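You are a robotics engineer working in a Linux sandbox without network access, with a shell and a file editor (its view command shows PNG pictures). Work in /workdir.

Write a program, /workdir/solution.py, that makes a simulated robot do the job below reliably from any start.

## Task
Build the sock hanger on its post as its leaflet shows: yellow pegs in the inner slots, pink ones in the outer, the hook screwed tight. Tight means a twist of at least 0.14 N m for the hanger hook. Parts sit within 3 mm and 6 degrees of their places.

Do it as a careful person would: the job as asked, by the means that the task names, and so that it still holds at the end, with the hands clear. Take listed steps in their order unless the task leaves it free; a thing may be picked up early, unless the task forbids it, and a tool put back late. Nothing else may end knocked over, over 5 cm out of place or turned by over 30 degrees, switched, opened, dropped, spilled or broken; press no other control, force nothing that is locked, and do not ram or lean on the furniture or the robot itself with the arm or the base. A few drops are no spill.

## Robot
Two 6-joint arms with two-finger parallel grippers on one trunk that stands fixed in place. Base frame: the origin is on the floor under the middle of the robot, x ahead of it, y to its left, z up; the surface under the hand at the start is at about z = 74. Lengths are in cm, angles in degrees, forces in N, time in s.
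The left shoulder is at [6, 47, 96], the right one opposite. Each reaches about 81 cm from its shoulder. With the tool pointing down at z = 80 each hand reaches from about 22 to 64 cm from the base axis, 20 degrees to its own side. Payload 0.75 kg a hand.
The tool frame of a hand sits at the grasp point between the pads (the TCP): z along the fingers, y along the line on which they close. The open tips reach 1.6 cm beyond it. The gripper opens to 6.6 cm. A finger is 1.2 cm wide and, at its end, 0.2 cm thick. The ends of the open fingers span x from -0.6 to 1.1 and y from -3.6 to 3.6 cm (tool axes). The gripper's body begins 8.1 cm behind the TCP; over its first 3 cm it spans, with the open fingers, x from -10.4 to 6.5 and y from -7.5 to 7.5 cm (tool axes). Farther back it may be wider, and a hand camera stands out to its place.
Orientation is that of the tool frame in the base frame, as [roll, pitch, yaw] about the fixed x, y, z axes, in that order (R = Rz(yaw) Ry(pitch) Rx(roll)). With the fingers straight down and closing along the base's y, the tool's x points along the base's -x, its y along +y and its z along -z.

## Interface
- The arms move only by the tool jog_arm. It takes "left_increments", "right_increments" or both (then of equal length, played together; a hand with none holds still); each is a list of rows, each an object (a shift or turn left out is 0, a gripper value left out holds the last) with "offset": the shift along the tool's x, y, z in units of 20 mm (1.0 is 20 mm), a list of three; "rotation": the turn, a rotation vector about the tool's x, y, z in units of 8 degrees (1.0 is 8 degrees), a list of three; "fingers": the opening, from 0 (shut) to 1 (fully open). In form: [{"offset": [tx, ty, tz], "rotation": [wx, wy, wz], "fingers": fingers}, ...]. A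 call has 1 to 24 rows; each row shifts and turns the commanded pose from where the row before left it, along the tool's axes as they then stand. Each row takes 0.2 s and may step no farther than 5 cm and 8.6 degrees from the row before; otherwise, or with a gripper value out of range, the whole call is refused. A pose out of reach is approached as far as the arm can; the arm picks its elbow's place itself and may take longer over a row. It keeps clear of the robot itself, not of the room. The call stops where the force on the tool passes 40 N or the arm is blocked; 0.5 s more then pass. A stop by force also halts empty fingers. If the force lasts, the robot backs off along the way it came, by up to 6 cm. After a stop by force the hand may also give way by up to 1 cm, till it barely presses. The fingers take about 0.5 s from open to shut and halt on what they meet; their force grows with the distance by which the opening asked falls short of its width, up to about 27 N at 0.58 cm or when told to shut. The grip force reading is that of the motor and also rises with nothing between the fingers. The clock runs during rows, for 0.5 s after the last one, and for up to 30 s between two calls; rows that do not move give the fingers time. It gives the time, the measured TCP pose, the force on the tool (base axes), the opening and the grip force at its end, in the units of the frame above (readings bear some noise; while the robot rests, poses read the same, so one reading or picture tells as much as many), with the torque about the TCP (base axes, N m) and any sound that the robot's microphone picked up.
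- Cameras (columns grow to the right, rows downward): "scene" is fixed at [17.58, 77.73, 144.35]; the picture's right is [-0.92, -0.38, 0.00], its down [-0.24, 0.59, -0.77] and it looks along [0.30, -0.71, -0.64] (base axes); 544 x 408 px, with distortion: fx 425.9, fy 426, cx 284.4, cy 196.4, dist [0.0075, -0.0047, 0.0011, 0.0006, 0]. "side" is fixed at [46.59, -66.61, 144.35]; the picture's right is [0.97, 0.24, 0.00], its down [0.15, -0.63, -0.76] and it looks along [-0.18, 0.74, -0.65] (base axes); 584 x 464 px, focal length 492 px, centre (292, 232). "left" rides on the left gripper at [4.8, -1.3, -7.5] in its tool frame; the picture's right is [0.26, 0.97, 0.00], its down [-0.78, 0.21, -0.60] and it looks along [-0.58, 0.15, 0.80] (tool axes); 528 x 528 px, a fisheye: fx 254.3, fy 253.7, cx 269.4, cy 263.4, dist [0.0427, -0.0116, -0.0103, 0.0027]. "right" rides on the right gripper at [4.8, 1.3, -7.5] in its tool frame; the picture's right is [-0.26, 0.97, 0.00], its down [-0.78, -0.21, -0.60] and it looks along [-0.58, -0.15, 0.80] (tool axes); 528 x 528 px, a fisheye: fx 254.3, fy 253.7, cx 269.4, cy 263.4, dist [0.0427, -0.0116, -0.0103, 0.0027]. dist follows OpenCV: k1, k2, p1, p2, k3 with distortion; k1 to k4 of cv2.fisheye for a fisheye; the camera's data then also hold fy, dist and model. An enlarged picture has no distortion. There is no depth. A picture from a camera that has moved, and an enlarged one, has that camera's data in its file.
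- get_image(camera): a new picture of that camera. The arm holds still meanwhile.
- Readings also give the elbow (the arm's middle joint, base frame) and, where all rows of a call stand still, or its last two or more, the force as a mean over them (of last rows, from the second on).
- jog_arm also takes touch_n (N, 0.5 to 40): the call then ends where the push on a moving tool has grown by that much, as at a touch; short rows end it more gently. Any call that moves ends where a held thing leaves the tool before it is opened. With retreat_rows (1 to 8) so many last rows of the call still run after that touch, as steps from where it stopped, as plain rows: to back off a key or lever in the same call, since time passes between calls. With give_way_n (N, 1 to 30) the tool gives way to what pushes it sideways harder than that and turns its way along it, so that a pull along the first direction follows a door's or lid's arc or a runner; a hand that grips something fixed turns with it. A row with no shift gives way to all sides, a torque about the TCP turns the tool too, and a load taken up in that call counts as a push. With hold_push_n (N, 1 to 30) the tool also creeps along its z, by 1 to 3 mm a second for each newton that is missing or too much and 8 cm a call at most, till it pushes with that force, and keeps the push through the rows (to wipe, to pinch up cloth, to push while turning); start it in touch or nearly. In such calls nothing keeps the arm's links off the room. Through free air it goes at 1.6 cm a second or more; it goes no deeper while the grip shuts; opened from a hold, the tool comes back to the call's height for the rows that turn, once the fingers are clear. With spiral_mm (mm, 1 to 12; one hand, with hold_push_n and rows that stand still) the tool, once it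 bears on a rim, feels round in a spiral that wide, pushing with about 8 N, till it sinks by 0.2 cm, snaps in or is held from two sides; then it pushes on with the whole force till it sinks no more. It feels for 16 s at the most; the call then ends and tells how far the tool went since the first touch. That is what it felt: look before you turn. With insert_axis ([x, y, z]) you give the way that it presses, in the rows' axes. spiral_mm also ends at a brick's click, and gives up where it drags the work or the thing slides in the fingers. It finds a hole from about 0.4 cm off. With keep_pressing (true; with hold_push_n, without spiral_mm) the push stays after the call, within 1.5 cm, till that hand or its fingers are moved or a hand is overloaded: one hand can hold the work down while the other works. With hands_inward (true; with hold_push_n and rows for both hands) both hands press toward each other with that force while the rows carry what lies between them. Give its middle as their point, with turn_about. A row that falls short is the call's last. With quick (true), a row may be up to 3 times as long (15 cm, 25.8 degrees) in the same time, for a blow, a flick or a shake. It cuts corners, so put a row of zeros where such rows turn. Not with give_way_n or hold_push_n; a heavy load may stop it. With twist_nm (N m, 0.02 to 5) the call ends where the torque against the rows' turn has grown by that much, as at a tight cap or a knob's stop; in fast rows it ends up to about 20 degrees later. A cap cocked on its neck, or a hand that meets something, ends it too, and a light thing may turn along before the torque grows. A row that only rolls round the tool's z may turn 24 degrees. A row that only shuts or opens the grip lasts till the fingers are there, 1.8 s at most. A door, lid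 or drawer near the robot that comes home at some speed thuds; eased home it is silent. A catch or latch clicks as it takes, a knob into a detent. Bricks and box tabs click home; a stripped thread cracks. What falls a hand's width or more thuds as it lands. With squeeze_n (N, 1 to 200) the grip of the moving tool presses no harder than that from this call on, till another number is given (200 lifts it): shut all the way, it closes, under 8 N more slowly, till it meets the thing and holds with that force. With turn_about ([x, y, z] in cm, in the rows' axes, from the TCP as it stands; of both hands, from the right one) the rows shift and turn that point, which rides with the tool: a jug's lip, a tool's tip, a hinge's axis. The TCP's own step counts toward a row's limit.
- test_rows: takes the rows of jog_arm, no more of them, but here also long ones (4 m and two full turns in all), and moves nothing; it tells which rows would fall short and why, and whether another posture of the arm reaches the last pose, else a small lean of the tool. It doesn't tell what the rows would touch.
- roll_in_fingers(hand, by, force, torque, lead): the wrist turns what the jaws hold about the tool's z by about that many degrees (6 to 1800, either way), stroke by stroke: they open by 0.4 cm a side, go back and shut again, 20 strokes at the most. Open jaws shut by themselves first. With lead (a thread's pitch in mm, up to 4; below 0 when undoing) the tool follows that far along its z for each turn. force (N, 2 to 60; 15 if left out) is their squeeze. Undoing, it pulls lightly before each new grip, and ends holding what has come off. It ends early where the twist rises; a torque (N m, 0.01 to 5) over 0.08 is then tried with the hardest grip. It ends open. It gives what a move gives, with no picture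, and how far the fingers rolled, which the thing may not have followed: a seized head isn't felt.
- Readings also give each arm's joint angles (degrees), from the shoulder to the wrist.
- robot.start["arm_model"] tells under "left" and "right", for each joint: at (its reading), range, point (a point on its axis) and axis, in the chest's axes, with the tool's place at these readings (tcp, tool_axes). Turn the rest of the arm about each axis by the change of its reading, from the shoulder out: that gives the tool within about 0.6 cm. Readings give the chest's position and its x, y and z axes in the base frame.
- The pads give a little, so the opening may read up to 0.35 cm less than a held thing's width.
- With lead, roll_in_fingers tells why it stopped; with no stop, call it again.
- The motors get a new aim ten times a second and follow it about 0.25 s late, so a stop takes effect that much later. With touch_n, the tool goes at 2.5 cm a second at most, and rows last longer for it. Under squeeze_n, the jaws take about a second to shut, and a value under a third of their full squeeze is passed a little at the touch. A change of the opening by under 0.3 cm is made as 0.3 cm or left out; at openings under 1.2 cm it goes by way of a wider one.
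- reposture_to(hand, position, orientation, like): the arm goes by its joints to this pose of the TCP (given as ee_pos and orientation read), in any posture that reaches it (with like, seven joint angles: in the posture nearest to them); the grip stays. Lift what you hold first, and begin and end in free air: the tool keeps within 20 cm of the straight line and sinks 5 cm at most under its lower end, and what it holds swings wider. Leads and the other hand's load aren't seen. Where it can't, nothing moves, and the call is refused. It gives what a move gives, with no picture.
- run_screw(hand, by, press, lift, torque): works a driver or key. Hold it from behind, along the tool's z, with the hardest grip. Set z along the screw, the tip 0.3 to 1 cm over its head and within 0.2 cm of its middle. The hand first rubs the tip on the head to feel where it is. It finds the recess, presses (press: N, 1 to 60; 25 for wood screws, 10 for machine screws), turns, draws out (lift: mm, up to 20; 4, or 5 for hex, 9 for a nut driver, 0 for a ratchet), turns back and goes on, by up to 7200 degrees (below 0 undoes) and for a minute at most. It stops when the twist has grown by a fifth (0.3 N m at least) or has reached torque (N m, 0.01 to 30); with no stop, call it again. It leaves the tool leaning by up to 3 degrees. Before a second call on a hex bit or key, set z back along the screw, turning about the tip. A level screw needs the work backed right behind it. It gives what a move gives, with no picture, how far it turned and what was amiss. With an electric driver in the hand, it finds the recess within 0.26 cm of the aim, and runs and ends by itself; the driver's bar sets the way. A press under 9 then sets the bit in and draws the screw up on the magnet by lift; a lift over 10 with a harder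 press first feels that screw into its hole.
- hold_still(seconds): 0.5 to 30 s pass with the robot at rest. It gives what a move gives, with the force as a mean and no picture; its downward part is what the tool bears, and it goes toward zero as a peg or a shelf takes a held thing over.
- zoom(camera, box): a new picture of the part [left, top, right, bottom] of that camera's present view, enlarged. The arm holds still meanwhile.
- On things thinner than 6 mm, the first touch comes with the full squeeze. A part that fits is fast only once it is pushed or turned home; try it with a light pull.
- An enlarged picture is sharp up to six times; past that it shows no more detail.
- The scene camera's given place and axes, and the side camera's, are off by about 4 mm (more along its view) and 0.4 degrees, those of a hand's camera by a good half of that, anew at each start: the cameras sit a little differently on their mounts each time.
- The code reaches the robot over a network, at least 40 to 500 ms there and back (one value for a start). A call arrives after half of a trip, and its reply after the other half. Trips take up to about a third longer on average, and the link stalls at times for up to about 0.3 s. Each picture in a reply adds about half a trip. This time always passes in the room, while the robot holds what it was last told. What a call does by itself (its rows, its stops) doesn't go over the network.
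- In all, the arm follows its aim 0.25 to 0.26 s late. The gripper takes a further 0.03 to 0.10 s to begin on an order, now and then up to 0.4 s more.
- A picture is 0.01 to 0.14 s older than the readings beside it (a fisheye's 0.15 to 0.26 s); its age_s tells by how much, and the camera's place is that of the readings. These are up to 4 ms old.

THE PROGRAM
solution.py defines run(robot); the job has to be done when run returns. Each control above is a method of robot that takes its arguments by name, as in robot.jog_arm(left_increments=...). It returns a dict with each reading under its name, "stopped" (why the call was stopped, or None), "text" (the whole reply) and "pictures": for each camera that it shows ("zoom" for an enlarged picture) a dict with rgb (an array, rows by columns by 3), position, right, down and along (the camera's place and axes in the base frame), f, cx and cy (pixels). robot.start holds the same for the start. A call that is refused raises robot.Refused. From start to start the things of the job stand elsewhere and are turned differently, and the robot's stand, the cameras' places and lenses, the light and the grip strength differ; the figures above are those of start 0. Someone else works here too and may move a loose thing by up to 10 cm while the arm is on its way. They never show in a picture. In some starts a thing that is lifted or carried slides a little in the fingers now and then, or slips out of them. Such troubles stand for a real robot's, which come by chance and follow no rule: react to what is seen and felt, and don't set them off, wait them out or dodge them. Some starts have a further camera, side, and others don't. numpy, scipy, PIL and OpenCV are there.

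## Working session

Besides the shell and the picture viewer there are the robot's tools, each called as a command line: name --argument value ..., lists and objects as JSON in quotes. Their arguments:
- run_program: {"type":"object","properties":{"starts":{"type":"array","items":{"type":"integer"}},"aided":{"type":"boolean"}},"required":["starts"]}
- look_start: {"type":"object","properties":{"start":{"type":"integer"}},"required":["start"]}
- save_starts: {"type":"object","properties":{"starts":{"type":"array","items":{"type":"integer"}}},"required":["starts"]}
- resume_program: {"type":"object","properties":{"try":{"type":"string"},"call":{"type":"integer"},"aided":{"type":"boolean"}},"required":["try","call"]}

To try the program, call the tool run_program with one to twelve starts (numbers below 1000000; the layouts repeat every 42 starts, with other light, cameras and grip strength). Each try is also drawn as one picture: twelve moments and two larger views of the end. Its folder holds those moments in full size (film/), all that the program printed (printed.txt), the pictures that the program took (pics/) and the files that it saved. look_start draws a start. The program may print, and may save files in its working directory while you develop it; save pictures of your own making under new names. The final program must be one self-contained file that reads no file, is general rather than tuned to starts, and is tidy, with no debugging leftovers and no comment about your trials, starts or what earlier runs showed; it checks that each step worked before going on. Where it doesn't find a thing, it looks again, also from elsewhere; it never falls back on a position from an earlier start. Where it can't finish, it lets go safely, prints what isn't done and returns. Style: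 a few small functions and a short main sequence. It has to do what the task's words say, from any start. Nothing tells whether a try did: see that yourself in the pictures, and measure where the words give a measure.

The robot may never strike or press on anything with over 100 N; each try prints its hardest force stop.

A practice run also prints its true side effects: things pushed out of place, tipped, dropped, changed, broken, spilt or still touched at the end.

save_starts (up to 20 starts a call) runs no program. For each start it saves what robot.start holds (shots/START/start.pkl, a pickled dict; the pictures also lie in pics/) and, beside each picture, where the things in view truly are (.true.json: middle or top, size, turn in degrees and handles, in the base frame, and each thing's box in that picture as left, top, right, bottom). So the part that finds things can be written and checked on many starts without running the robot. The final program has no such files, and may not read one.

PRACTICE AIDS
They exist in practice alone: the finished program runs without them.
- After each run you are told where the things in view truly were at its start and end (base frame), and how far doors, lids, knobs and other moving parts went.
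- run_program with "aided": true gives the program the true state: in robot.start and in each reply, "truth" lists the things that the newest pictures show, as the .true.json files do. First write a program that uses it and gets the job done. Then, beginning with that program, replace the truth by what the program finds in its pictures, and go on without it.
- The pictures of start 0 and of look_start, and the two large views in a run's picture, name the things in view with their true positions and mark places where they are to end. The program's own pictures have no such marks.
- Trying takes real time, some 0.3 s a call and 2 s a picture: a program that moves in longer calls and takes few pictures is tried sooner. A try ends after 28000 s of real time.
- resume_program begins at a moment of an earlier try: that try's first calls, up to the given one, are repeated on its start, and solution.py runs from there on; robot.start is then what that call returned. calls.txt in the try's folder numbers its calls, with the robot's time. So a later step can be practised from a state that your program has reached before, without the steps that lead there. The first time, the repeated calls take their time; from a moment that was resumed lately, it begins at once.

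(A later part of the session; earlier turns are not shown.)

```bash
cd /workdir && cat src/50_hand.py src/60_scene.py src/90_job.py
```

```text
# ---------------------------------------------------------------- a hand with its camera

SAG = np.array([0, -0.3, -0.15, 0, -0.05, 0])  # how far a joint's aim lies from where it rests, on average
DROOP = np.array([0, -0.033, 0, 0, 0, 0])  # how that changes with each cm of reach
FRICTION = np.array([0.12, 0.75, 0.4, 0.2, 0.25, 0.2])  # and how much farther ahead while it moves
FINGER_TONE = np.array([1.02, 1, 0.95])  # the fingers' grey in a camera without a colour cast


class Trouble(Exception):
    """A step didn't work out."""


class Part:
    """play: by how many degrees the part may be turned from its known pose."""
    seated, play = False, 4.0

    def __init__(self, shape, pose):
        self.shape, self.pose = shape, pose


def read_pose(reply, name):
    pose = shift(reply[name + '_ee_pos'])
    pose[:3, :3] = Rotation.from_euler('xyz', reply[name + '_orientation'], degrees=True).as_matrix()
    return pose


def row_between(a, b):
    step = inv(a) @ b
    return {'offset': (step[:3, 3] / 2).tolist(), 'rotation': (rotvec(step) / 8).tolist()}


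class Hand:
    """joints and pose are the readings put right by offsets; target is where the joints were last sent.

    held is the part in the fingers and grasp tells how it sits there."""

    def __init__(self, robot, name):
        self.robot, self.name = robot, name
        self.shoulder = np.add(robot.start['chest position'], robot.start['arm_model'][name]['point'][1])
        self.sense = -np.sign(self.shoulder[1])  # in which the robot counts the joints that roll
        self.home = np.array([20 * self.sense, -18, 100, 0, 95, 0])
        self.lens = View(robot.start['pictures'][name])
        self.mount = self.given_mount = inv(read_pose(robot.start, name)) @ self.lens.pose
        self.offsets, self.bias = np.zeros(6), np.zeros(6)
        self.held = self.grasp = None
        self.update(robot.start)
        self.restart()
        tone = np.median(self.lens.image[silhouette(self.lens, fingers(self.opening), inv(self.mount)) > 0], axis=0)
        self.gains = FINGER_TONE * tone[1] / tone

    def update(self, reply):
        self.reply, self.opening = reply, reply[self.name + '_grip_width']
        told = np.delete(reply[self.name + '_joint angles'], 2) * [self.sense, 1, 1, self.sense, 1, self.sense]
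        self.reading = like(solve(self.shoulder, read_pose(reply, self.name)), told)
        self.joints = self.reading + self.offsets
        self.pose = self.pose_at(self.joints)
        if self.held:
            self.held.pose = self.pose @ inv(self.grasp.pose)

    def restart(self, lead=0.0):
        """Go on from where the arm stands, as the robot does after a stop."""
        self.aim, self.target, self.way = self.reading + lead, self.joints, np.zeros(6)

    def lead(self, joints):
        """How far ahead of these joint angles the aim has to be, against sag and friction."""
        reach = norm((self.pose_at(joints)[:3, 3] - self.shoulder)[:2])
        return SAG + DROOP * (reach - 44) + FRICTION * self.way

    def pose_at(self, joints):
        return links(self.shoulder, joints)[-1]

    def joints_for(self, poses):
        return solve(self.shoulder, poses)

    def reaches(self, pose):
        """Whether the elbow stays bent enough at this pose not to sag."""
        return self.joints_for(pose)[2] > 23

    def jog(self, rows, **options):
        """Play rows; gives why the robot stopped, if it did."""
        for first in range(0, len(rows), 24):
            self.update(self.robot.jog_arm(**{self.name + '_increments': rows[first:first + 24]}, **options))
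            if self.reply['stopped']:
                self.restart()
                return self.reply['stopped']
            if 'out of reach' in self.reply['text']:
                self.restart(self.lead(self.joints))
                return 'it is out of reach'

    def follow(self, path, pace=3.5, still=2, **options):
        """Go through these joint angles, pace cm a row at most."""
        poses = [self.pose_at(self.aim)]
        for joints in path:
            self.way = np.clip(self.way + (joints - self.target) / 0.2, -1, 1)
            aim = np.clip(joints - self.offsets + self.lead(joints) + self.bias, LOW, HIGH)
            for count in itertools.count(1 + int(abs(aim - self.aim).max() / 15)):
                steps = self.pose_at(np.linspace(self.aim, aim, count + 1))
                if all(far <= pace and turned < 8.3 for far, turned in map(gap, steps, steps[1:])):
                    break
            poses += list(steps[1:])
            self.aim, self.target = aim, joints
        stopped = self.jog(list(map(row_between, poses, poses[1:])) + [{}] * still, **options)
        self.aim, self.target = like(self.aim, self.reading), like(self.target, self.joints)
        if stopped and not options:
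            raise Trouble(f'the {self.name} hand was stopped: {stopped}')
        return stopped

    def line_to(self, pose, step=1.0, **options):
        start = self.pose_at(self.target)
        far, turned = gap(start, pose)
        count = 1 + int(max(far / step, turned / 7))
        path = [self.target]
        for k in range(count):
            path.append(like(self.joints_for(blend(start, pose, (k + 1) / count)), path[-1]))
        if (np.abs(path[1:] - np.clip(path[1:], LOW, HIGH)) > [0, 3, 5, 3, 3, 3]).any():
            raise Trouble(f"the {self.name} hand can't go straight there")
        return self.follow(path[1:], **options)

    def miss(self):
        return gap(self.pose, self.pose_at(self.target))[0]

    def presses(self):
        return norm(self.reply[self.name + '_ft_force']) > 18

    def settle(self, within, tries=3):
        """In free air: correct the aim till the tool is this near to its target."""
        for _ in range(tries):
            if self.miss() < within or self.presses():
                break
            goal, short, self.target = self.target, self.target - self.joints, self.joints
            self.bias = np.clip(self.bias + 0.8 * short * (self.way * short > 0), -2, 2)
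            self.follow([goal])

    def set_fingers(self, opening, **options):
        self.jog([{'fingers': min(opening / WIDE_OPEN, 1.0)}], **options)

    def bodies(self, joints=None, opening=None):
        """The gripper and the arm's links, as (solids, pose)."""
        frames = links(self.shoulder, self.joints if joints is None else joints)
        return gripper(frames[-1], self.opening if opening is None else opening) + list(zip(LIMBS, frames[1:4:2]))

    def look(self, points=None):
        """A picture, enlarged around these points of the base frame if any are given."""
        if points is None:
            view = View(self.robot.get_image(camera=self.name)['pictures'][self.name], self.gains)
        else:
            local = apply(inv(self.pose @ self.mount), points)
            flat = np.clip(local[:, :2] / np.maximum(local[:, 2:], 0.1), -1.25, 1.25)
            window = (flat.min(0) + flat.max(0)) / 2 + np.clip(np.ptp(flat, axis=0).max() / 2, 0.2, 0.75) * box(
                (-1, 1), (-1, 1), [0])[:, :2]
            pixels = self.lens.project(np.column_stack([window, np.ones(4)]))
            half = abs(pixels - pixels.mean(0)).mean()
            middle = np.clip(pixels.mean(0), half, np.array(self.lens.rgb.shape[1::-1]) - half)
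            corners = [int(v) for v in (*(middle - half), *(middle + half))]
            view = View(self.robot.zoom(camera=self.name, box=corners)['pictures']['zoom'], self.gains)
        view.reading = like(self.joints_for(view.pose @ inv(self.given_mount)), self.reading)
        view.pose = self.pose_at(view.reading + self.offsets) @ self.mount
        return view
# ---------------------------------------------------------------- what stands where, and ways around it


class Scene:
    def __init__(self, robot):
        self.hands = [Hand(robot, name) for name in ('left', 'right')]
        self.hub = Part(HUB, shift([45, 0, 84.5]) @ turn(-45 * Z))  # only to steer by till the hub is found
        self.hub.seated, self.hub.play = True, 1.5
        self.parts, self.hints = [], []
        self.random = np.random.default_rng(0)

    @property
    def board(self):
        return self.hub.pose @ turn(45 * Z)

    def other(self, hand):
        return self.hands[hand is self.hands[0]]

    def forget(self, part):
        """Unless it is in a hand, a part has to be looked for again, first where it was."""
        if part in self.parts and all(hand.held is not part for hand in self.hands):
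            self.parts.remove(part)
            self.hints.insert(0, apply(part.pose, part.shape.middle) * [1, 1, 0] + (self.board[2, 3] + BOARD_TOP) * Z)

    def shift_seated(self, part, pose):
        """Note where a seated part shows. If it is the hub or far off, the board has moved with all that is on it."""
        step, held = apply(pose - part.pose, part.shape.middle), [hand.held for hand in self.hands]
        for other in [self.hub] + self.parts:
            if other is part or other not in held and (part is self.hub or norm(step[:2]) > 1.2):
                other.pose = shift(step) @ other.pose

    def things(self, but=()):
        """All that isn't the robot's or in its hands, as (solids, pose)."""
        but = [*but, *(hand.held for hand in self.hands)]
        return ([(solids, self.board) for solids in (GROUND, POST, RACKS, RESTS, LEAFLET)] + [(STAND, np.eye(4))]
                + [(part.shape, part.pose) for part in [self.hub] + self.parts if part not in but])

    def obstacles(self, hand):
        other = self.other(hand)
        return self.things() + other.bodies() + ([(other.held.shape, other.held.pose)] if other.held else [])

    def room(self, hand, joints, most, obstacles=None):
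        """The clearance of a hand, with what it holds, in this posture."""
        load = [(hand.held.shape, hand.pose_at(joints) @ inv(hand.grasp.pose))] if hand.held else []
        return clearance(load + hand.bodies(joints), obstacles or self.obstacles(hand), most)

    def is_free(self, hand, start, goal, margin):
        """Whether the way between two postures keeps the margin; toward ends that don't, less will do."""
        obstacles = self.obstacles(hand)
        steps = np.linspace(start, goal, 2 + int((abs(goal - start) @ [1, 1, 0.8, 0.4, 0.4, 0.2]) / 1.5))
        ends = [self.room(hand, joints, margin, obstacles) for joints in (start, goal)]
        marks = hand.pose_at(steps) @ [[0, 0, 0], [0, 8, -8], [1.6, -8, -8], [1, 1, 1]]
        run = 0.17 * np.cumsum(norm(np.diff(marks, axis=0, prepend=marks[:1]), axis=1).max(1))
        needs = np.minimum(margin, np.minimum(ends[0] + run, ends[1] + run[-1] - run) - 0.3)
        return all(self.room(hand, steps[k], margin, obstacles) >= needs[k]
                   for k in self.random.permutation(len(steps)) if needs[k] > 0)

    def grow(self, hand, tree, margin):
        """Add a free step to a tree of ways, toward a point that is mostly above and behind its root."""
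        ends = hand.pose_at([way[-1] for way in tree])
        aim = apply(ends[0], -self.random.uniform(0, 8) * Z) + self.random.normal(7 * Z, 7)
        k = norm(ends[:, :3, 3] - aim, axis=1).argmin()
        joints = tree[k][-1]
        homeward = self.random.choice([0, 0, 0.05]) * self.random.random(6) * (hand.home - joints)
        for size in (6, 3, 1.5):
            step = like(hand.joints_for(shift(size * unit(aim - ends[k, :3, 3])) @ ends[k]), joints) + size * homeward
            if strain(step) < NEVER and self.room(hand, step, 2) > margin and self.is_free(hand, joints, step, margin):
                tree.append(tree[k] + [step])
                return True

    def route(self, hand, goal):
        """Waypoints to a posture: steps branch out from both ends till two branches can be joined."""
        trees = [[hand.target]], [[goal]]
        pairs = list(itertools.product(*trees))
        for k, margin in enumerate([1.5] * 80 + [1.0] * 120 + [0.7] * 800):
            for out, back in pairs:
                if self.is_free(hand, out[-1], back[-1], margin + 0.5):
                    return out[1:] + back[::-1]
            tree, other = trees[k % 2], trees[1 - k % 2]
            branches = other[:1] + other[1:][-2:] if self.grow(hand, tree, margin) else []
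            pairs = [(tree[-1], branch)[::1 - k % 2 * 2] for branch in branches]
        raise Trouble(f'the {hand.name} hand finds no free way')

    def travel(self, hand, goal):
        hand.bias *= 0.5
        for joints in self.route(hand, goal):
            hand.follow([joints], pace=2.5 if hand.held else 4.0, still=2 * (joints is goal))
            if joints is not goal and abs(hand.target - joints).max() > 90:
                raise Trouble(f'the {hand.name} wrist has turned over')

    def park(self, hand):
        if abs(hand.target - hand.home).max() > 3:
            self.travel(hand, hand.home)
# ---------------------------------------------------------------- the job

TRIES = 12


def seated(scene, shape):
    return [part for part in scene.parts if part.shape is shape and part.seated]


def free_places(scene, shape):
    """(target, seat, cost) of the places for a kind of part; far ones are to be filled first."""
    if shape is HOOK:
        return [(scene.hub, shift(ARM_TOP * Z) @ turn(yaw * Z), 0) for yaw in range(0, 360, 20)]
    if shape is ARM:
        places = [(scene.hub, turn(yaw * Z), 2.5 * (yaw > 90)) for yaw in range(0, 360, 90)]
    else:
        slot = shift([SLOTS[shape.colour], 0, ARM_TOP])
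        places = [(arm, slot @ turn(yaw * Z), 4 * (gap(arm.pose, scene.hub.pose)[1] > 45))
                  for arm in seated(scene, ARM) for yaw in (0, 180)]
    return [(target, seat, cost) for target, seat, cost in places
            if all(norm(apply(target.pose @ seat - part.pose, shape.middle)) > 3 for part in seated(scene, shape))]


def choose(scene, shape, places):
    """The part to go on with, its chain of holds and its fitting."""
    loose = [part for part in scene.parts if part.shape is shape and not part.seated]
    parts = [hand.held for hand in scene.hands if hand.held] or loose
    if found := parts and plan(scene, parts, places):
        return found
    for hand in scene.hands:
        if hand.held:
            put_down(scene, hand)
    for part in parts:
        scene.forget(part)
    raise Trouble(f'no {NAMES[shape]} can be brought to its place')


def recover(scene, afresh):
    """Note what the fingers have lost, put down what can't be made out in them, and look for all that is missing.

    afresh: put down whatever they hold."""
    reply = scene.hands[0].robot.hold_still(seconds=0.5)
    for hand in scene.hands:
        hand.update(reply)
        if hand.held and hand.opening < EMPTY:
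            part, hand.held = hand.held, None
            scene.forget(part)
    for hand in scene.hands:
        if hand.held and (afresh or not check_grip(scene, hand)):
            scene.park(scene.other(hand))
            scene.park(hand)
            if not check_grip(scene, hand) or afresh:
                put_down(scene, hand)
    if not any(hand.held for hand in scene.hands):
        survey(scene)


def persist(scene, step, *args):
    """Do a step; after a trouble, take stock and begin it afresh."""
    for attempt in range(TRIES):
        try:
            if attempt and scene.parts:
                recover(scene, attempt % 4 == 0)
            return step(scene, *args)
        except Trouble:
            if attempt == TRIES - 1:
                raise


def bring(scene, shape, places):
    """Take a part of this kind through its chain of holds. Gives the fitting that it is then ready for."""
    for _ in range(7):
        part, chain, fitting = choose(scene, shape, places)
        if chain[0][0].held is not part:
            pick_up(scene, part, *chain[0])
        elif len(chain) > 1:
            hand_over(scene, part, *chain[:2])
        else:
            return fitting
    raise Trouble(f'the {NAMES[shape]} only goes from hand to hand')


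def stand_hook(scene):
    """A hook that lies would roll away when the board is jogged."""
    if any(part.shape is HOOK and not stands(HOOK, part.pose) for part in scene.parts):
        spot = turn(45 * Z) @ shift([-11, -24, BOARD_TOP])
        put_down(scene, bring(scene, HOOK, [(scene.hub, spot @ turn(yaw * Z), 0) for yaw in range(0, 360, 20)]).hand)
        survey(scene)


def install(scene, shape):
    """Put one more part of a kind in its place; the hook is also screwed tight."""
    if len(seated(scene, shape)) < NEEDED[shape]:
        insert(scene, bring(scene, shape, free_places(scene, shape)))
    if shape is HOOK:
        screw(scene, *seated(scene, HOOK))


def get_ready(scene):
    for hand in scene.hands[::-1]:
        scene.park(hand)
    find_hub(scene)
    calibrate(scene)


def find_parts(scene):
    scene.hints = list(apply(scene.board, np.array([[0, 25, BOARD_TOP], [-2, -27, BOARD_TOP]])))
    for _ in range(2):
        survey(scene)


def withdraw(scene):
    """Put down what is still held and take the hands clear."""
    for hand in scene.hands:
        with contextlib.suppress(Trouble):
            if hand.held:
                put_down(scene, hand)
        with contextlib.suppress(Trouble):
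            scene.park(hand)


def run(robot):
    scene = Scene(robot)
    to_do = [shape for shape, count in NEEDED.items() for _ in range(count)]
    try:
        for step in (get_ready, find_parts, stand_hook):
            persist(scene, step)
        while to_do:
            persist(scene, install, to_do[0])
            to_do.pop(0)
    except (Trouble, robot.Refused) as trouble:
        print(f'Stopped because {trouble}. Not done:', ', '.join(NAMES[shape] for shape in to_do))
    withdraw(scene)
```

```bash
cd /workdir && cat src/78_fitting.py src/80_planning.py
```

```text
# ---------------------------------------------------------------- fitting a held part into its hole


class Mate:
    """How a part goes in: how deep, how deep the hand takes it, how far it dips and tilts to find the hole,
    and the corners that may lead, each with the way to its walls."""

    def __init__(self, depth, carry, dip, tilt, entries):
        self.depth, self.carry, self.dip, self.tilt, self.entries = depth, carry, dip, np.array([*tilt, 0]), entries


HUB_PLAY = 2.1  # degrees that the hub can turn on its post, either way
DIAGONALS = box((-1, 1), (-1, 1), [0])
MATES = {ARM: Mate(2.0, 2.0, 1.0, (13, 9), [([2.1, 0, -2] + way * [0.8, 0.5, 0], way) for way in DIAGONALS]),
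         HOOK: Mate(1.4, 0.9, 0.6, (-14, -14), [(0.45 * way, -way) for way in (X, -X, Y, -Y)]),
         **dict.fromkeys(PEGS.values(), Mate(5.8, 2.4, 0.8, (13, 0), [(0.5 * way - 5.8 * Z, way) for way in (Y, -Y)]))}


def check_grip(scene, hand, reach=1.5):
    """See how the held part sits in the fingers. Gives whether it was made out."""
    view = hand.look(around(hand.held, 1))
    pose = locate(scene, hand, view, hand.held, reach)
    if pose is not None:
        hand.grasp.pose, hand.grasp.seen = inv(pose) @ view.pose @ inv(hand.mount), True
        hand.update(hand.reply)
    return pose is not None


class Fitting:
    """A part's way to its seat on a target. Its lowest corner leads; toward points to the walls that it is drawn to."""

    def __init__(self, scene, hand, target, seat, cost, mate, entry):
        self.scene, self.hand, self.target, self.seat, self.goal = scene, hand, target, seat, target.pose @ seat
        self.mate, (self.corner, self.toward), self.cost = mate, entry, cost + scene.random.uniform(0, 0.2)
        self.seen, self.level = False, None  # level: the goal's height before the part touched it
        home = self.pose(0, 0, -mate.carry)
        self.stations = [(home, 0.3, True, 0.2), (self.pose(1, 0, -0.5), 0, False, 0.5),
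                         (self.pose(1, 0, 2), 1.5, False, 1.0), (home, BACK, True, 0.5)]

    def pose(self, lean, aside, height):
        """The part's pose with the corner so far past its walls and so high over the rim."""
        tilt = turn(lean * np.cross(Z, self.toward) * self.mate.tilt)
        corner = self.corner + aside * self.toward + (self.mate.depth + height) * Z
        return self.goal @ shift(corner) @ tilt @ shift(-self.corner)

    def tool(self, lean, aside, height):
        return self.pose(lean, aside, height) @ self.hand.grasp.pose

    def waiting(self):
        return self.tool(1, 0, 2) @ shift(-1.5 * Z)

    def see_target(self, reach=0.0):
        view = self.hand.look(around(self.target, 1))
        pose = locate(self.scene, self.hand, view, self.target, reach)
        if pose is not None:
            self.goal = upright(pose @ self.seat) if self.target.shape is ARM else pose @ self.seat
            self.scene.shift_seated(self.target, pose)
            self.seen = True
        return pose is not None

    def offset(self):
        """Where the corner is, from where it is to end."""
        return apply(inv(self.goal) @ self.hand.held.pose, self.corner) - self.corner

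    def look(self, reach=0.0):
        """Gives how far the corner is past its walls, its height over the rim, and how far that is pressed down."""
        check_grip(self.scene, self.hand, 0)
        self.see_target(reach)
        off = self.offset()
        sunk = max(0, (self.level or 0) - self.goal[2, 3])
        self.goal = shift(sunk * Z) @ self.goal
        return (off * self.toward)[self.toward != 0], off[2] - self.mate.depth, sunk

    def approach(self):
        """From the waiting place, bring the corner over the hole by sight."""
        hand, self.seen, self.level = self.hand, False, None
        hand.settle(0.4, 2)
        check_grip(self.scene, hand)
        if not hand.grasp.seen:
            raise Trouble(f"the {NAMES[hand.held.shape]} isn't made out in the fingers")
        self.see_target(3)
        for _ in range(4):
            above = self.tool(1, -0.35, 0.7)
            if not all(map(hand.reaches, (above, self.tool(1, 0, -1), self.tool(0, 0, -self.mate.carry)))):
                hand.grasp.awkward = NEVER
                raise Trouble(f'the place for the {NAMES[hand.held.shape]} is too far for this grip')
            hand.line_to(above, 0.7)
            hand.settle(0.15, 1)
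            self.look(3)
            if abs(self.offset() + 0.35 * self.toward)[:2].max() < 0.22:
                break
        if not self.seen:
            raise Trouble(f"the place for the {NAMES[hand.held.shape]} isn't to be seen")

    def enter(self):
        """Dip the corner into the hole, draw it to the walls and set the part upright. Gives whether it is in."""
        hand, dip, self.level = self.hand, self.mate.dip, self.goal[2, 3]
        hand.line_to(self.tool(1, -0.35, -dip), 0.3, still=0)
        aside = np.full(3, 0.2)
        for _ in range(3):
            hand.line_to(self.tool(1, aside, -dip), 0.2)
            past, height, sunk = self.look()
            if past.max() > 0.2 and height > -0.15:
                return False
            short = past < (-0.13 if sunk < 0.2 else 0.2)
            if height < -0.45 or not short.any():
                break
            aside[self.toward != 0] = np.where(short, aside[self.toward != 0] + 0.25, 0.25)
        hand.line_to(self.tool(0, 0.08, -dip - 0.7), 0.12)
        past, height, _ = self.look()
        return -dip - 2.5 < height < -0.5 and abs(past).max() < 0.6

    def push(self):
        """Take the part in as far as the hand has to. Gives whether it is in."""
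        carry, whole = self.mate.carry, self.mate.carry == self.mate.depth
        for beyond in (0.6, 1.2, 1.8) if whole else (0, 0.4, 0.8):
            self.hand.line_to(self.tool(0, 0, -carry - beyond), 0.4)
            height = self.look()[1]
            if not (0.2 if whole else 0.6) - carry < height < -0.4 * carry:
                break
        return height < -0.5 * carry

    def attempt(self):
        """Gives whether the part went in; if not, it is drawn straight up and back to the waiting place."""
        hand, done = self.hand, False
        try:
            self.approach()
            done = self.enter() and self.push()
        finally:
            if not done:
                hand.line_to(shift(max(self.mate.depth + 1.2 - self.offset()[2], 0) * Z) @ hand.pose, 0.5)
                hand.line_to(self.waiting())
        return done

    def straighten(self):
        """A peg may have turned its arm in the socket: swing it to both ends of the hub's play, then to the middle."""
        hand = self.hand
        for aim in (-HUB_PLAY, HUB_PLAY, 0):
            for _ in range(4):
                seen = self.see_target()
                off = aim - rotvec(inv(self.target.pose @ self.seat) @ self.goal)[2]
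                swing = self.scene.hub.pose @ turn(np.clip(off, -5, 5) * Z) @ inv(self.scene.hub.pose)
                tool = swing @ hand.pose_at(hand.target)
                if not seen or off * np.sign(aim or off) < 0.45 or not hand.reaches(tool):
                    break
                hand.line_to(tool, 0.3)

    def inspect(self, part):
        """How high the part that was let go stands over its seat; None if it isn't to be seen there."""
        scene, hand = self.scene, self.hand
        others = itertools.islice(viewpoints(scene, hand, apply(self.goal, self.corner * [1, 1, 0]), 20), 0, 40, 20)
        for joints in itertools.chain([None], others):
            if joints is not None:
                scene.travel(hand, joints)
            self.see_target(3)
            view = hand.look(around(part, 1.5))
            screen(scene, hand, view, part)
            goal = inv(view.pose) @ self.goal
            found = best(fit(view, part.shape, goal @ shift(height * Z), ((0.2, 0.2, 0.5), 3), span)
                         for height in np.arange(0, self.mate.depth - 0.5, 0.3) for span in (8, 16, 24))
            if found.match > GOOD:
                return (apply(inv(goal) @ found.pose, self.corner) - self.corner)[2]
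# ---------------------------------------------------------------- choosing grasps and hands

SPARES = (1.6, 0), (0.9, 2)  # how much wider than a part the fingers come to it, with the risk of that
BACK = 5.0  # and from how far
SKEWS = (22, 1.2), (-22, 1.2), (42, 2.4), (-42, 2.4)  # turns of the fingers across a part, with the width that they add
ROLLS = (22, 0.9, 2.3), (45, 0.9, 2.3), (68, 0.5, 1.4)  # turns about an arm's length, with its half height and width
APART = 0.7  # the least room between the two grippers
HANDOVER = 3.0  # the cost of passing a part to the other hand
MEETINGS = (shift(box((-11, -3), range(-20, 21, 10), (8, 14, 20)))[:, None]
            @ turn(Rotation.random(500, random_state=0).as_rotvec(degrees=True))).reshape(-1, 4, 4)


class Grasp:
    """The tool's pose in a part's frame and the opening to come with.

    risk: how poorly it holds; awkward: how ill it suits fitting the part; slack: how far the part may shift."""
    seen = False

    def __init__(self, pose, lean, width, opening, risk, awkward, slack):
        self.pose, self.lean, self.width, self.opening = pose, lean, width, opening
        self.risk, self.awkward, self.slack = risk, awkward, slack

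    def bodies(self, back=0.0):
        return gripper(self.pose @ shift(-back * Z), self.opening)

    def keeps_off(self, other):
        """Whether this grasp can be made and undone while the other holds."""
        holding = gripper(other.pose, other.width)
        return clearance(gripper(self.pose, self.width) + self.bodies() + self.bodies(2.5), holding, APART) >= APART


def pinches(step, middle, closing, up, half, width, risk, awkward=NEVER, slack=IN_FINGERS):
    """Grasps about a middle, coming down against up; deep ones, and ones whose tips stay within half below it."""
    for lean, side, (spare, tight) in itertools.product(np.arange(-90, 91, step), (1, -1), SPARES):
        sin, cos = np.sin(np.radians(lean)), np.cos(np.radians(lean))
        along = sin * np.cross(up, closing) - cos * up
        deep = 0.9 - 0.5 * abs(sin)
        shallow = max((half - 0.2 - 0.5 * abs(sin)) / max(cos, 0.01), -0.1)
        for depth in [deep, shallow] if shallow < deep - 0.2 else [min(deep, shallow)]:
            pose = frame(middle + depth * along, side * closing, along) @ shift(-TIP)
            costs = risk + tight + deep - depth, awkward + (lean / 60) ** 2
            yield Grasp(pose, lean, width, width + spare, *costs, slack)


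def arm_faces():
    """Across the bar, on its flats, on the tenon; and, for arms that lie far off, rolled or turned askew."""
    for side in (1, -1):
        for x, awkward in ((2.6, 0), (3.4, 1)):
            yield x * X + 0.5 * Z, Y, side * Z, 0.5, 2.2, 0, awkward if side > 0 else NEVER
        for x, risk in ((5.4, 0), (10.5, 0), (13.2, 0.3), (14.3, 1)):
            yield x * X + 0.5 * Z, Y, side * Z, 0.5, 2.2, risk
            yield x * X + 0.5 * Z, Z, side * Y, 1.1, 1.0, risk
        yield 2.1 * X - 1.2 * Z, X, unit(side * Y - Z), 0.8, 1.6, 1.5
        for x, (roll, half, width) in itertools.product((2.1, 4, 10.5, 14.3), ROLLS):
            for rolled in turn(roll * np.array([X, -X])):
                yield x * X + 0.5 * Z, apply(rolled, Y), apply(rolled, side * Z), half, width, 7, NEVER, ASKEW
        for x, (skew, extra) in itertools.product((3.4, 13.2), SKEWS):
            for closing, up, half, width in ((Y, side * Z, 0.5, 2.2), (Z, side * Y, 1.1, 1.0)):
                yield x * X + 0.5 * Z, apply(turn(skew * up), closing), up, half, width + extra, 6 + extra, NEVER, ASKEW


def hook_faces():
    """On the ring, the nut, the stem and the disc's rim."""
    yield 9.7 * Z, Y, Z, 1.2, 0.76, 0, 0
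    for out in ring(1, 0, 12):
        yield 2.2 * out + 0.3 * Z, Z, out, 1.1, 0.6, 0.5
        if out[1] >= 0 > -out[0] - 0.9:
            yield 1.7 * Z, out, Z, 1.0, 2.7, 0, 0.5
            yield 4.0 * Z, out, Z, 1.1, 0.76, 1.5, NEVER, ASKEW


def peg_faces():
    """On the head and on the body; and askew, for pegs that lie under the hanger."""
    for closing, up, head, body, awkward in ((Y, X, 1.4, 1.0, 2.5), (X, Y, 2.2, 1.5, 0)):
        yield 0.6 * Z, closing, Z, 0.45, head, 0, awkward
        yield -2.35 * Z, closing, Z, 0.7, body, 0, awkward + 1
        yield -4.3 * Z, closing, Z, 0.7, body, 0.2
        for side, z, (skew, extra) in itertools.product((up, -up), (-1.7, -4.0), SKEWS):
            yield z * Z, apply(turn(skew * up), closing), side, 1.4 - body / 2, body + extra, 6 + extra, NEVER, ASKEW


@functools.cache
def grasps(shape):
    found = [grasp for face in {ARM: arm_faces, HOOK: hook_faces}.get(shape, peg_faces)()
             for grasp in pinches(7.5 if shape in PEGS.values() and len(face) < 8 else 15, *face)
             if clearance(grasp.bodies() + grasp.bodies(2.5), [(shape, np.eye(4))], 0.15) >= 0.15]
    for grasp in found:
        slant = angle(apply(grasp.pose, CAMERA) - shape.low[2] * Z, Z)
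        end_on = soft(slant, 18, 5)
        grasp.awkward += 3 * soft(slant, 60, 85) + (shape is not ARM) * 4 * end_on
        grasp.risk += (shape in HEADS) * end_on
    return found


class Lifting:
    """A part's way from where it lies. stations: (its pose, how far back the tool is, fingers open, least room)."""
    cost = 0

    def __init__(self, part):
        self.height = 7.5 if part.shape in PEGS.values() and part.pose[2, 2] > 0.9 else 4.0
        self.stations = [(part.pose, 0.3, False, 0.2), (part.pose, 0.3, True, 0.2), (part.pose, 1.5, True, 0.35),
                         (part.pose, BACK, True, 0.5)]
        self.stations += [(shift(height * Z) @ part.pose, 0, False, 0.35) for height in np.arange(self.height, 1, -2)]


def easiest(scene, hand, part, choice, ways):
    """(cost, way) for each grasp of a choice that can go one of the ways; far worse ones than the best are left out."""
    tools = np.array([grasp.pose @ shift(-0.5 * Z * (grasp is hand.grasp)) for grasp in choice])
    poses = [[pose @ tools @ shift(-back * Z) for pose, back, *_ in way.stations] for way in ways]
    joints = hand.joints_for(np.array(poses))
    swing = np.ptp(joints, axis=1).max(-1)
    costs = strain(joints).max(1) + np.where(swing > 170, NEVER, 5 * soft(swing, 50, 150))
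    costs += [[way.cost] for way in ways]
    if isinstance(ways[0], Lifting):
        costs += [grasp.risk for grasp in choice]
    else:
        costs += [grasp.awkward for grasp in choice] + 2 * soft(joints[..., 2].min(1), 62, 30) ** 2
    things, found, limit = scene.things([part]), {}, NEVER
    for k, n in zip(*np.unravel_index(np.argsort(costs, None), costs.shape)):
        cost, grasp = costs[k, n], choice[n]
        if cost >= limit:
            break
        for posture, (*_, wide, least) in zip(joints[k, :, n], ways[k].stations):
            if cost < NEVER and grasp not in found:
                room = clearance(hand.bodies(posture, grasp.opening if wide else grasp.width), things, 2 * least + 0.2)
                cost += NEVER if room < least else soft(room, 2 * least + 0.2, least)
        if cost < NEVER and grasp not in found:
            found[grasp], limit = (cost, ways[k]), min(limit, cost + 2 * HANDOVER)
    return found


def meeting(scene, part, given, taken):
    """The giver's joint angles where a part can pass from one (hand, grasp) to another; None if there are none."""
    (giver, first), (taker, second) = given, taken
    if not (first.keeps_off(second) and second.keeps_off(first)):
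        return None
    poses = scene.board @ MEETINGS @ shift(-part.shape.middle)
    for hand, grasp in (given, taken):
        poses = poses[strain(hand.joints_for(poses @ grasp.pose)) < 0.35]
    if not len(poses):
        return None
    joints = np.array([[hand.joints_for(poses @ grasp.pose @ shift(-back * Z)) for back in (0, BACK)]
                       for hand, grasp in (given, taken)])
    costs = (strain(joints).sum((0, 1)) + np.ptp(joints, axis=1).max((0, 2)) / 40 + poses[:, 2, 3] / 20
             + (abs(joints[..., 3]) / 200 + abs(joints[..., 5]) / 400).sum((0, 1)) / 2)
    things = scene.things([part])
    for k in np.argsort(costs)[:40]:
        (gives, gone), (takes, coming) = [[hand.bodies(posture, grasp.opening) for posture in postures]
                                          for (hand, grasp), postures in zip((given, taken), joints[:, :, k])]
        if (costs[k] < NEVER and clearance(gives[3:], takes[3:], 3) >= 3
                and clearance([(part.shape, poses[k])] + gives + gone + takes + coming, things, 3) >= 3):
            return joints[0, 0, k]


def first_holds(scene, hand, parts):
    """(cost, part, grasp) for the ways in which a hand holds or can lift one of these parts.

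    Near arms come first, since seated ones would cover them."""
    for part in parts:
        far = (part.shape is ARM) * norm(apply(part.pose, part.shape.middle) - scene.hub.pose[:3, 3])
        if hand.held is part:
            yield far, part, hand.grasp
        elif not any(holder.held for holder in scene.hands):
            choice = [g for g in grasps(part.shape) if g.slack is not ASKEW or not stands(part.shape, part.pose)]
            for grasp, (cost, _) in easiest(scene, hand, part, choice, [Lifting(part)]).items():
                yield cost + far, part, grasp


def last_holds(scene, hand, part, places):
    """(cost, fitting) for each (hand, grasp) with which this hand can fit a part like this into one of the places."""
    mate, choice = MATES[part.shape], grasps(part.shape) + [hand.grasp] * (hand.held is part)
    ways = [Fitting(scene, hand, *place, mate, entry) for place in places for entry in mate.entries]
    fitted = easiest(scene, hand, part, [grasp for grasp in choice if grasp.awkward < NEVER], ways)
    return {(hand, grasp): end for grasp, end in fitted.items()}


def plan(scene, parts, places):
    """The cheapest chain of (hand, grasp) that takes one of these parts to a place: (part, chain, fitting)."""
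    ends, least = {}, {}
    for hand in scene.hands:
        fitted = last_holds(scene, hand, parts[0], places)
        ends, least[hand] = ends | fitted, min((cost for cost, _ in fitted.values()), default=NEVER)
    relays = [(hand, g) for hand in scene.hands for g in grasps(parts[0].shape) if g.risk < 0.5 and g.lean % 45 == 0]
    holds = [*ends, *(relays[k] for k in scene.random.permutation(len(relays))[:200])]
    queue, reached, order = [], set(), itertools.count()

    def offer(cost, part, chain):
        hand = chain[-1][0]
        passing = HANDOVER + min(least[scene.other(hand)], HANDOVER + least[hand])
        for rest, way in ((passing, None), ends.get(chain[-1], (NEVER, None))):
            if rest < NEVER:
                heapq.heappush(queue, (cost + rest, next(order), cost, part, chain, way))

    for hand in scene.hands:
        for cost, part, grasp in first_holds(scene, hand, parts):
            offer(cost, part, [(hand, grasp)])
    while queue:
        *_, cost, part, chain, way = heapq.heappop(queue)
        if (way or chain[-1] not in reached) and (len(chain) == 1 or meeting(scene, part, *chain[-2:]) is not None):
            if way:
                return part, chain, way
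            reached.add(chain[-1])
            for hand, grasp in holds:
                if hand is not chain[-1][0] and (hand, grasp) not in reached and grasp is not hand.grasp:
                    offer(cost + HANDOVER + grasp.risk, part, chain + [(hand, grasp)])
```

```bash
cd /workdir && cat src/70_finding.py src/75_survey.py
```

```text
# ---------------------------------------------------------------- finding and measuring things

BY_TIPS, CLEAR_AHEAD = unit(np.array([[-0.3, 0, 1], [-0.05, 0, 1]]))  # a hand camera's lines of sight, in tool axes
FAIR, GOOD, SURE = 0.43, 0.55, 0.66  # the least match of a part that must be there, should be there or may be there
LYING, STANDING = (1.5, 10), ((1.5, 1.5, 0.2), (0.5, 0.5, 15))  # how far off a first guess may be
IN_FINGERS = (0.5, 0.15, 0.5), (1, 4, 1)  # and how far a held part may have slid, in tool axes
ASKEW = (0.5, 0.3, 0.5), (12, 6, 8)  # if it isn't held by flat faces
PAD = box((-0.2, 0.33, 0.85), [0], (-1.5, -0.5, 0.5, 1.5))  # points on a shut finger's pad


def ball(point, radius):
    return point + radius * np.vstack([np.eye(3), -np.eye(3)])


def viewpoints(scene, hand, point, distance, sight=BY_TIPS):
    """Free postures in which a hand's camera sees a point from above, the best first."""
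    outward = point - hand.shoulder
    heading = np.degrees(np.arctan2(outward[1], outward[0]))
    yaw, tilt, roll = box(range(-60, 61, 20), range(-10, 61, 10), range(-90, 91, 30)).T[..., None]
    poses = shift(point) @ turn((heading + yaw) * Z) @ turn((180 - tilt) * Y) @ turn(roll * Z)
    poses = poses @ shift(-hand.mount[:3, 3] - distance * sight)
    joints = hand.joints_for(poses)
    costs = strain(joints) + 6 * (1 + (poses[:, :3, :3] @ sight)[:, 2]) + (abs(yaw + roll) + abs(yaw))[:, 0] / 200
    things = scene.things()
    return (joints[k] for k in np.argsort(costs) if costs[k] < 4 and scene.room(hand, joints[k], 3, things) >= 3)


def screen(scene, hand, view, *but):
    """Tell a view what may hide the parts that are looked for."""
    other = scene.other(hand)
    bodies = [(fingers(round(hand.opening, 1)), view.pose @ inv(hand.mount)), (RAIL, view.pose @ inv(hand.mount))]
    bodies += gripper(other.pose, other.opening)[:2]
    bodies += [(part.shape, part.pose) for part in [scene.hub] + scene.parts if part not in but]
    bodies += [(POST, scene.board), (RACKS, shift(-0.7 * Z) @ scene.board)]
    view.screens = [(solids, inv(view.pose) @ pose, 0.06 if solids is bodies[0][0] else 0.0) for solids, pose in bodies
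                    if view.sees(apply(inv(view.pose) @ pose, solids.rim))]


def overhead(view, height, area):
    """Points 0.25 cm apart at this height within area (x range, y range), their pixels, and which are in plain view."""
    x, y = np.meshgrid(*[np.arange(*span, 0.25) for span in area])
    points = np.dstack([x, y, np.full_like(x, height)])
    local = apply(inv(view.pose), points)
    pixels = view.project(local)
    clear = view.inside(pixels) & (local[..., 2] > 1) & (sample(view.hidden, pixels) == 0)
    return points, pixels, clear.astype(float)


def blobs(view, shape, height, area):
    """The middles of the patches of a part's colour, the largest first."""
    points, pixels, clear = overhead(view, height, area)
    shown = cv2.blur(sample(view.mask(shape.colour), pixels) * clear, (3, 3))
    _, labels, stats, _ = cv2.connectedComponentsWithStats((shown > 0.5).astype(np.uint8))
    return [points[labels == k].mean(0) for k in np.argsort(-stats[:, 4]) if k and stats[k, 4] > 6 * shape.size]


def bars(view, shape, height, area):
    """The middles of white bars that stand out from what is beside them, the plainest first."""
    points, pixels, clear = overhead(view, height, area)
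    layers = np.dstack([sample(np.log(view.image[..., 2]), pixels), sample(view.mask(shape.colour), pixels), clear])
    scores = 0
    for way in ring(1, 0, 36)[:18, :2]:
        kernel = cv2.line(np.zeros((61, 61)), *(30 + np.outer((-27, 27), way)).round().astype(int), 1, 2)
        sums = cv2.filter2D(layers * clear[..., None], -1, kernel / kernel.sum(), borderType=cv2.BORDER_CONSTANT)
        beside = np.array([np.roll(sums, (side * way * [1, -1]).round().astype(int), (0, 1)) for side in (-10, 10)])
        steps = sums[..., 0] / (sums[..., 2] + 1e-6) * beside[..., 2] - beside[..., 0]
        scores = np.maximum(scores, (0.7 * steps.min(0) + 0.3 * steps.max(0)) * sums[..., 1] * (sums[..., 2] > 0.75))
    peaks = (scores > 0.22) & (scores == cv2.dilate(scores, np.ones((15, 15))))
    return points[peaks][np.argsort(-scores[peaks])]


def best(fits):
    return max(fits, key=lambda found: found.match)


def likeliest(view, shape, fits):
    """Of fits that are far apart, the one that also covers the part's colour best."""
    return max(fits, key=lambda found: found.match ** 2 * max(match_outlines(view, shape, [found.pose], 0)[0], 0.01))


def search(view, shape, groups, reach, count=10, slack=LYING):
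    """Fits, in the camera's frame, from the likeliest of each group of guesses in the base frame."""
    starts = [match_outlines(view, shape, inv(view.pose) @ poses, reach) for poses in groups]
    starts.sort(key=lambda start: -start[0])
    return [best(fit(view, shape, pose, slack, span) for span in (12, 32)) for _, pose in starts[:count]]


def polish(scene, view, shape, found, slack, rounds):
    """Try again from poses that would look much the same."""
    for _ in range(rounds if found.share else 0):
        step = scene.random.multivariate_normal(np.zeros(6), inv(found.info)) * scene.random.uniform(0.5, 2)
        found = best([found, fit(view, shape, nudge(found.pose, shape.middle, step), slack, 12)])
    return found


def see_hub(hand, view, guess, reach):
    view.screens = [(fingers(round(hand.opening, 1)), inv(hand.mount), 0.3)]
    return best(search(view, HUB, [[guess @ turn(yaw * Z)] for yaw in (0, -18, 18, -36, 36)], reach))


def find_hub(scene):
    for hand, y in itertools.product(scene.hands, (0, 15, -15)):
        scene.travel(hand, next(viewpoints(scene, hand, np.array([45, y, 84.5]), 30)))
        for middle in blobs(hand.look(), HUB, 84.0, ((25, 68), (-35, 35)))[:3]:
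            view = hand.look(ball(middle, 7))
            found = see_hub(hand, view, shift(middle) @ turn(-45 * Z), 3)
            pose = view.pose @ found.pose
            if found.match > GOOD and angle(pose[:3, 2], Z) < 12 and abs(pose[2, 3] - 84.5) < 4:
                scene.hub.pose = level(pose)
                return
        scene.park(hand)
    raise Trouble('the hub is not to be seen')


def level(pose):
    """The hub's pose set upright, with the socket on its x axis pointing ahead and to the right."""
    return shift(pose[:3, 3]) @ turn((np.degrees(np.arctan2(pose[1, 0], pose[0, 0])) % 90 - 90) * Z)


def hub_sightings(scene, hand):
    """Look at the hub from unlike postures, and at the fingers: they show where the camera sits on the hand."""
    postures = np.array(list(itertools.islice(viewpoints(scene, hand, scene.hub.pose[:3, 3], 21), 120)))
    chosen = [postures[0]]
    while len(chosen) < 6:
        apart = norm((postures[:, None] - chosen) * [1, 1, 1, 1, 1, 0.4], axis=2).min(1)
        chosen.append(postures[apart.argmax()])
    sightings, mounts, open_fingers = [], [], fingers(round(hand.opening, 1))
    for joints in chosen[:1] + sorted(chosen[1:], key=lambda joints: joints[5]):
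        scene.travel(hand, joints)
        tips = apply(hand.pose, box([-1.2, 1.8], [-4.6, 4.6], [1.6]))
        view = hand.look(np.vstack([tips, ball(scene.hub.pose[:3, 3], 6.5)]))
        mounts += [fit(view, open_fingers, inv(hand.given_mount) @ shift(off), (0.4, 0.1), 24)
                   for off in scene.random.normal(0, 0.2, (6, 3))]
        found = see_hub(hand, view, scene.hub.pose, 4)
        if found.match > GOOD and found.share > 0.6 and gap(view.pose @ found.pose, scene.hub.pose)[1] < 20:
            sightings.append((view.reading, found.pose))
    if len(sightings) < 3 or best(mounts).match < GOOD:
        raise Trouble(f"the {hand.name} camera doesn't make out the hub or its fingers")
    hand.mount = shift(inv(best(mounts).pose)[:3, 3] - hand.given_mount[:3, 3]) @ hand.given_mount
    scene.park(hand)
    return sightings


def calibrate(scene):
    """Find the joint offsets with which both hands see the hub in one place."""
    sightings = [hub_sightings(scene, hand) for hand in scene.hands]

    def hub_at(values):
        return shift(values[12:15]) @ scene.hub.pose @ turn(values[15] * Z)

    def misses(values):
        found = [values[:12] / np.tile([0.8, 0.8, 1.0, 3, 3, 3], 2)]
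        for hand, seen, offsets in zip(scene.hands, sightings, values[:12].reshape(2, 6)):
            for reading, pose in seen:
                miss = inv(hub_at(values)) @ hand.pose_at(reading + offsets) @ hand.mount @ pose
                found += [miss[:3, 3] / 0.15, rotvec(miss) / 0.6]
        return np.concatenate(found)

    values = least_squares(misses, np.zeros(16), loss='soft_l1').x
    scene.hub.pose = hub_at(values)
    for hand, offsets in zip(scene.hands, values[:12].reshape(2, 6)):
        hand.target, hand.offsets = hand.target + offsets - hand.offsets, offsets
        hand.update(hand.reply)


def stands(shape, pose):
    return shape is not ARM and angle(pose[:3, 2], Z) < 25


def pinched(hand, pose):
    """Whether the held part, at this pose in the camera's frame, would lie against both pads."""
    pads = [apply(inv(hand.mount @ pose), PAD + side * hand.opening / 2 * Y) for side in (-1, 1)]
    return all(abs(hand.held.shape.distance(pad).min()) < 0.5 for pad in pads)


def locate(scene, hand, view, part, reach, least=GOOD):
    """Where a view shows a part that is expected at its known pose, or within reach of it; None if it doesn't."""
    def judged(found):
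        return found if part is not hand.held or pinched(hand, found.pose) else Fit(guess)

    screen(scene, hand, view, part)
    shape, guess, slack, loose = part.shape, inv(view.pose) @ part.pose, (0.5, part.play), LYING
    axes, pivot, turns = np.eye(3), shape.middle, np.vstack([0 * Z, scene.random.normal(0, 6, (24, 3))])
    if part is hand.held:
        guess, slack = inv(hand.grasp.pose @ hand.mount), hand.grasp.slack
        axes, pivot = hand.grasp.pose[:3, :3], apply(hand.grasp.pose, TIP)
        turns = np.vstack([np.outer(range(-48, 49, 4), axis) for axis in (*axes.T[1:], part.pose[2, :3])])
    elif part.seated:
        turns, loose = turns * Z, slack
        if shape is ARM:  # alone, its outline could slide along itself
            shape = SPOKE
            screen(scene, hand, view, part, scene.hub, *(other for other in scene.parts if other.shape is HOOK))
    elif stands(shape, part.pose) and part.pose[2, 3] < scene.board[2, 3] - 1:
        shape, turns, loose = HEADS.get(shape, shape), 2 * turns * Z, STANDING
    fits = [judged(fit(view, shape, guess, slack, span, axes)) for span in (6, 12, 24)]
    for span in (8, 12, 24) * 4:
        step = np.concatenate([axes @ scene.random.normal(0, 0.6 * np.array(s), 3) for s in slack])
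        start = nudge(best(fits).pose if span == 8 else guess, pivot, step)
        fits.append(judged(fit(view, shape, guess, slack, span, axes, start)))
    found = best(fits)
    if reach and found.match < SURE:
        guesses = np.array([nudge(view.pose @ guess, pivot, np.r_[0, 0, 0, t]) for t in turns])
        far = [f for f in map(judged, search(view, shape, guesses[:, None], reach, 6, loose))
               if f.match > max(found.match + 0.08, least) and f.share > 0.15 and f.evidence > found.evidence]
        found = likeliest(view, shape, [found] + far)
    if found.match <= least + 3 * max(0.15 - found.share, 0):
        return None
    if shape is SPOKE:  # the arm has some play in its socket
        screen(scene, hand, view, part)
        found = best(fit(view, ARM, found.pose, ((0.03, 0.3, 0.3), part.play), span) for span in (6, 12, 24))
    return view.pose @ found.pose


def half_turns(view, pose):
    """How an arm has to be turned from this pose for its slots and its tenon to be where a view shows them."""
    def shown(feature, found):
        scan = EdgeScan(view, feature, found.pose, 5)
        return (scan.hits(found.pose) - 0.42).sum() if scan.share else 0

    def evidence(feature, turned):
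        fits = [fit(view, ARM, nudge(inv(view.pose) @ pose @ turned, 0.5 * Z, np.r_[0, 0, 0, roll * X]), span=span)
                for roll in range(-18, 19, 6) for span in (8, 16)]
        return max(shown(feature, found) for found in fits if found.match > best(fits).match - 0.05)

    turned, eye = np.eye(4), apply(inv(pose), view.pose[:3, 3])
    if abs(eye[2]) > 0.6 * abs(eye[1]) and evidence(RIMS, REVERSE) > evidence(RIMS, turned) + 25:
        turned = REVERSE
    return turned @ FLIP if evidence(TENON, turned @ FLIP) > evidence(TENON, turned) + 12 else turned


def around(part, reach):
    return np.vstack([ball(corner, reach) for corner in apply(part.pose, box(*zip(part.shape.low, part.shape.high)))])
# ---------------------------------------------------------------- looking for loose parts

NEEDED = {ARM: 4, HOOK: 1, **dict.fromkeys(PEGS.values(), 4)}
IN_VIEW = {ARM: 0.8, HOOK: 0.25}  # how much of an outline has to be in view; of a peg's about half
AREA = np.array([[-28, 31], [-60, 60]])  # what is searched, in the board's frame
EDGE = -22  # no part lies nearer than this, or it would fall off the table
SPOTS = box((-13, 0, 13), range(-45, 46, 15), [BOARD_TOP])  # where to look, in the board's frame


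def swept(yaws, tilt, roll):
    return turn(np.array(yaws)[:, None] * Z) @ turn(tilt * Y) @ turn(roll)


def lying_turns(shape):
    """The ways a part may lie, in groups."""
    if shape is ARM:
        return [swept(np.arange(first, first + 180, 7.5), tilt, roll * X)
                for first in (0, 180) for tilt in (-8, 8) for roll in range(0, 360, 90)]
    if shape is HOOK:
        return [swept(range(0, 360, 12), tilt, roll * Z) for roll in range(0, 360, 30) for tilt in (89, 103)]
    return [swept(range(first, first + 120, 12), tilt, roll * Z)
            for first in (0, 120, 240) for tilt, roll in ((93, 0), (93, 90), (180, 0))]


def along(eye, spot, height):
    """The point at this height on the line from an eye through a spot."""
    return eye + (spot - eye) * (height - eye[2]) / (spot[2] - eye[2])


def identify(scene, view, shape, spot):
    """The pose of the part that a view shows at a patch of its colour, if it is one."""
    def fits(shown, groups, floor, count, slack):
        lows = [apply(turns[0], shown.extent - shown.middle)[:, 2].min() for turns in groups]
        groups = [shift(along(view.pose[:3, 3], spot, scene.board[2, 3] + floor - low)) @ turns @ shift(-shown.middle)
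                  for turns, low in zip(groups, lows)]
        return [polish(scene, view, shown, found, slack, int(100 * max(0, found.match - 0.5)))
                for found in search(view, shown, groups, 4, count, slack)]

    def rests(found):
        corners = apply(inv(scene.board) @ view.pose @ found.pose, shape.extent)
        return -1.6 < GROUND.distance(corners).min() < 3.0 and corners[:, 0].mean() > EDGE

    found = [f for f in fits(shape, lying_turns(shape), BOARD_TOP, 8, LYING) if not stands(shape, view.pose @ f.pose)]
    if shape is HOOK:
        found += fits(HOOK, [swept([yaw], 0, 0 * Z) for yaw in range(0, 360, 24)], BOARD_TOP, 3, STANDING)
    elif shape in HEADS:
        found += fits(HEADS[shape], [swept([yaw], 0, 0 * Z) for yaw in (82, 90, 98)], RACK_TOP, 3, STANDING)
    found = [f for f in found if f.match > SURE and f.share > 0.25 and rests(f)]
    if found and (chosen := likeliest(view, shape, found)).share > IN_VIEW.get(shape, 0.45):
        pose = view.pose @ chosen.pose
        return pose @ half_turns(view, pose) if shape is ARM else pose


def new_part(scene, shape, pose):
    """A part set on what bears it: an arm on a face, a peg that stands in a rack, a hook that stands on its disc."""
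    part = Part(shape, pose)
    roll = (np.degrees(np.arctan2(pose[2, 1], pose[2, 2])) + 45) % 90 - 45
    if shape is ARM and abs(roll) < 20:
        part.pose, part.play = nudge(pose, 0.5 * Z, np.r_[0, 0, 0, -roll * X]), np.array([1.5, 4, 4])
    if stands(shape, pose):
        part.pose, part.play = upright(pose), 1.0
        if shape is not HOOK:
            part.pose[2, 3] = scene.board[2, 3] + RACK_TOP
    sunk = GROUND.distance(apply(inv(scene.board) @ part.pose, shape.extent)).min()
    part.pose = shift(max(-sunk, 0) * Z) @ part.pose
    return part


def missing(scene):
    known = [part.shape for part in scene.parts]
    return [shape for shape, count in NEEDED.items() for _ in range(count - known.count(shape))]


def look_around(scene, hand):
    """Note the missing parts that a hand's camera shows from where it is."""
    def may_be_new(spot):
        beyond = eye + 1.1 * (spot - eye)
        return norm((spot - eye)[:2]) < 27 and spot[0] > scene.board[0, 3] + EDGE and not any(
            part.shape.cut(apply(inv(part.pose), beyond[None]), apply(inv(part.pose), eye), 0.4)
            for part in scene.parts if part.shape is shape)

    view = hand.look()
    eye, height, area = view.pose[:3, 3], scene.board[2, 3] + BOARD_TOP + 1.2, AREA + scene.board[:2, 3:]
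    screen(scene, hand, view)
    for shape in dict.fromkeys(missing(scene)):
        spots = (bars if shape is ARM else blobs)(view, shape, height, area)
        for spot in itertools.islice(filter(may_be_new, spots), missing(scene).count(shape) + 1):
            close = hand.look(ball(spot, shape.size + 3.5))
            screen(scene, hand, close)
            pose = identify(scene, close, shape, spot)
            if pose is not None and all(norm(apply(pose - part.pose, shape.middle)) > 0.9
                                        for part in scene.parts if part.shape is shape):
                scene.parts.append(new_part(scene, shape, pose))
            if shape not in missing(scene):
                break


def survey(scene):
    """Look over the board, first where there are hints, till no part is missing."""
    near, scene.hints = scene.hints or [scene.board[:3, 3] + BOARD_TOP * Z], []
    spots = apply(scene.board, SPOTS + scene.random.normal(0, [2, 2, 0], SPOTS.shape))
    for spot in [*near, *spots[np.argsort(norm(spots - near[0], axis=1))]]:
        if not missing(scene):
            break
        hand = min(scene.hands, key=lambda hand: norm(hand.shoulder - spot))
        joints = next(viewpoints(scene, hand, spot, 30, CLEAR_AHEAD), None)
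        if joints is not None:
            scene.park(scene.other(hand))
            hand.set_fingers(1.0)
            scene.travel(hand, joints)
            look_around(scene, hand)
```

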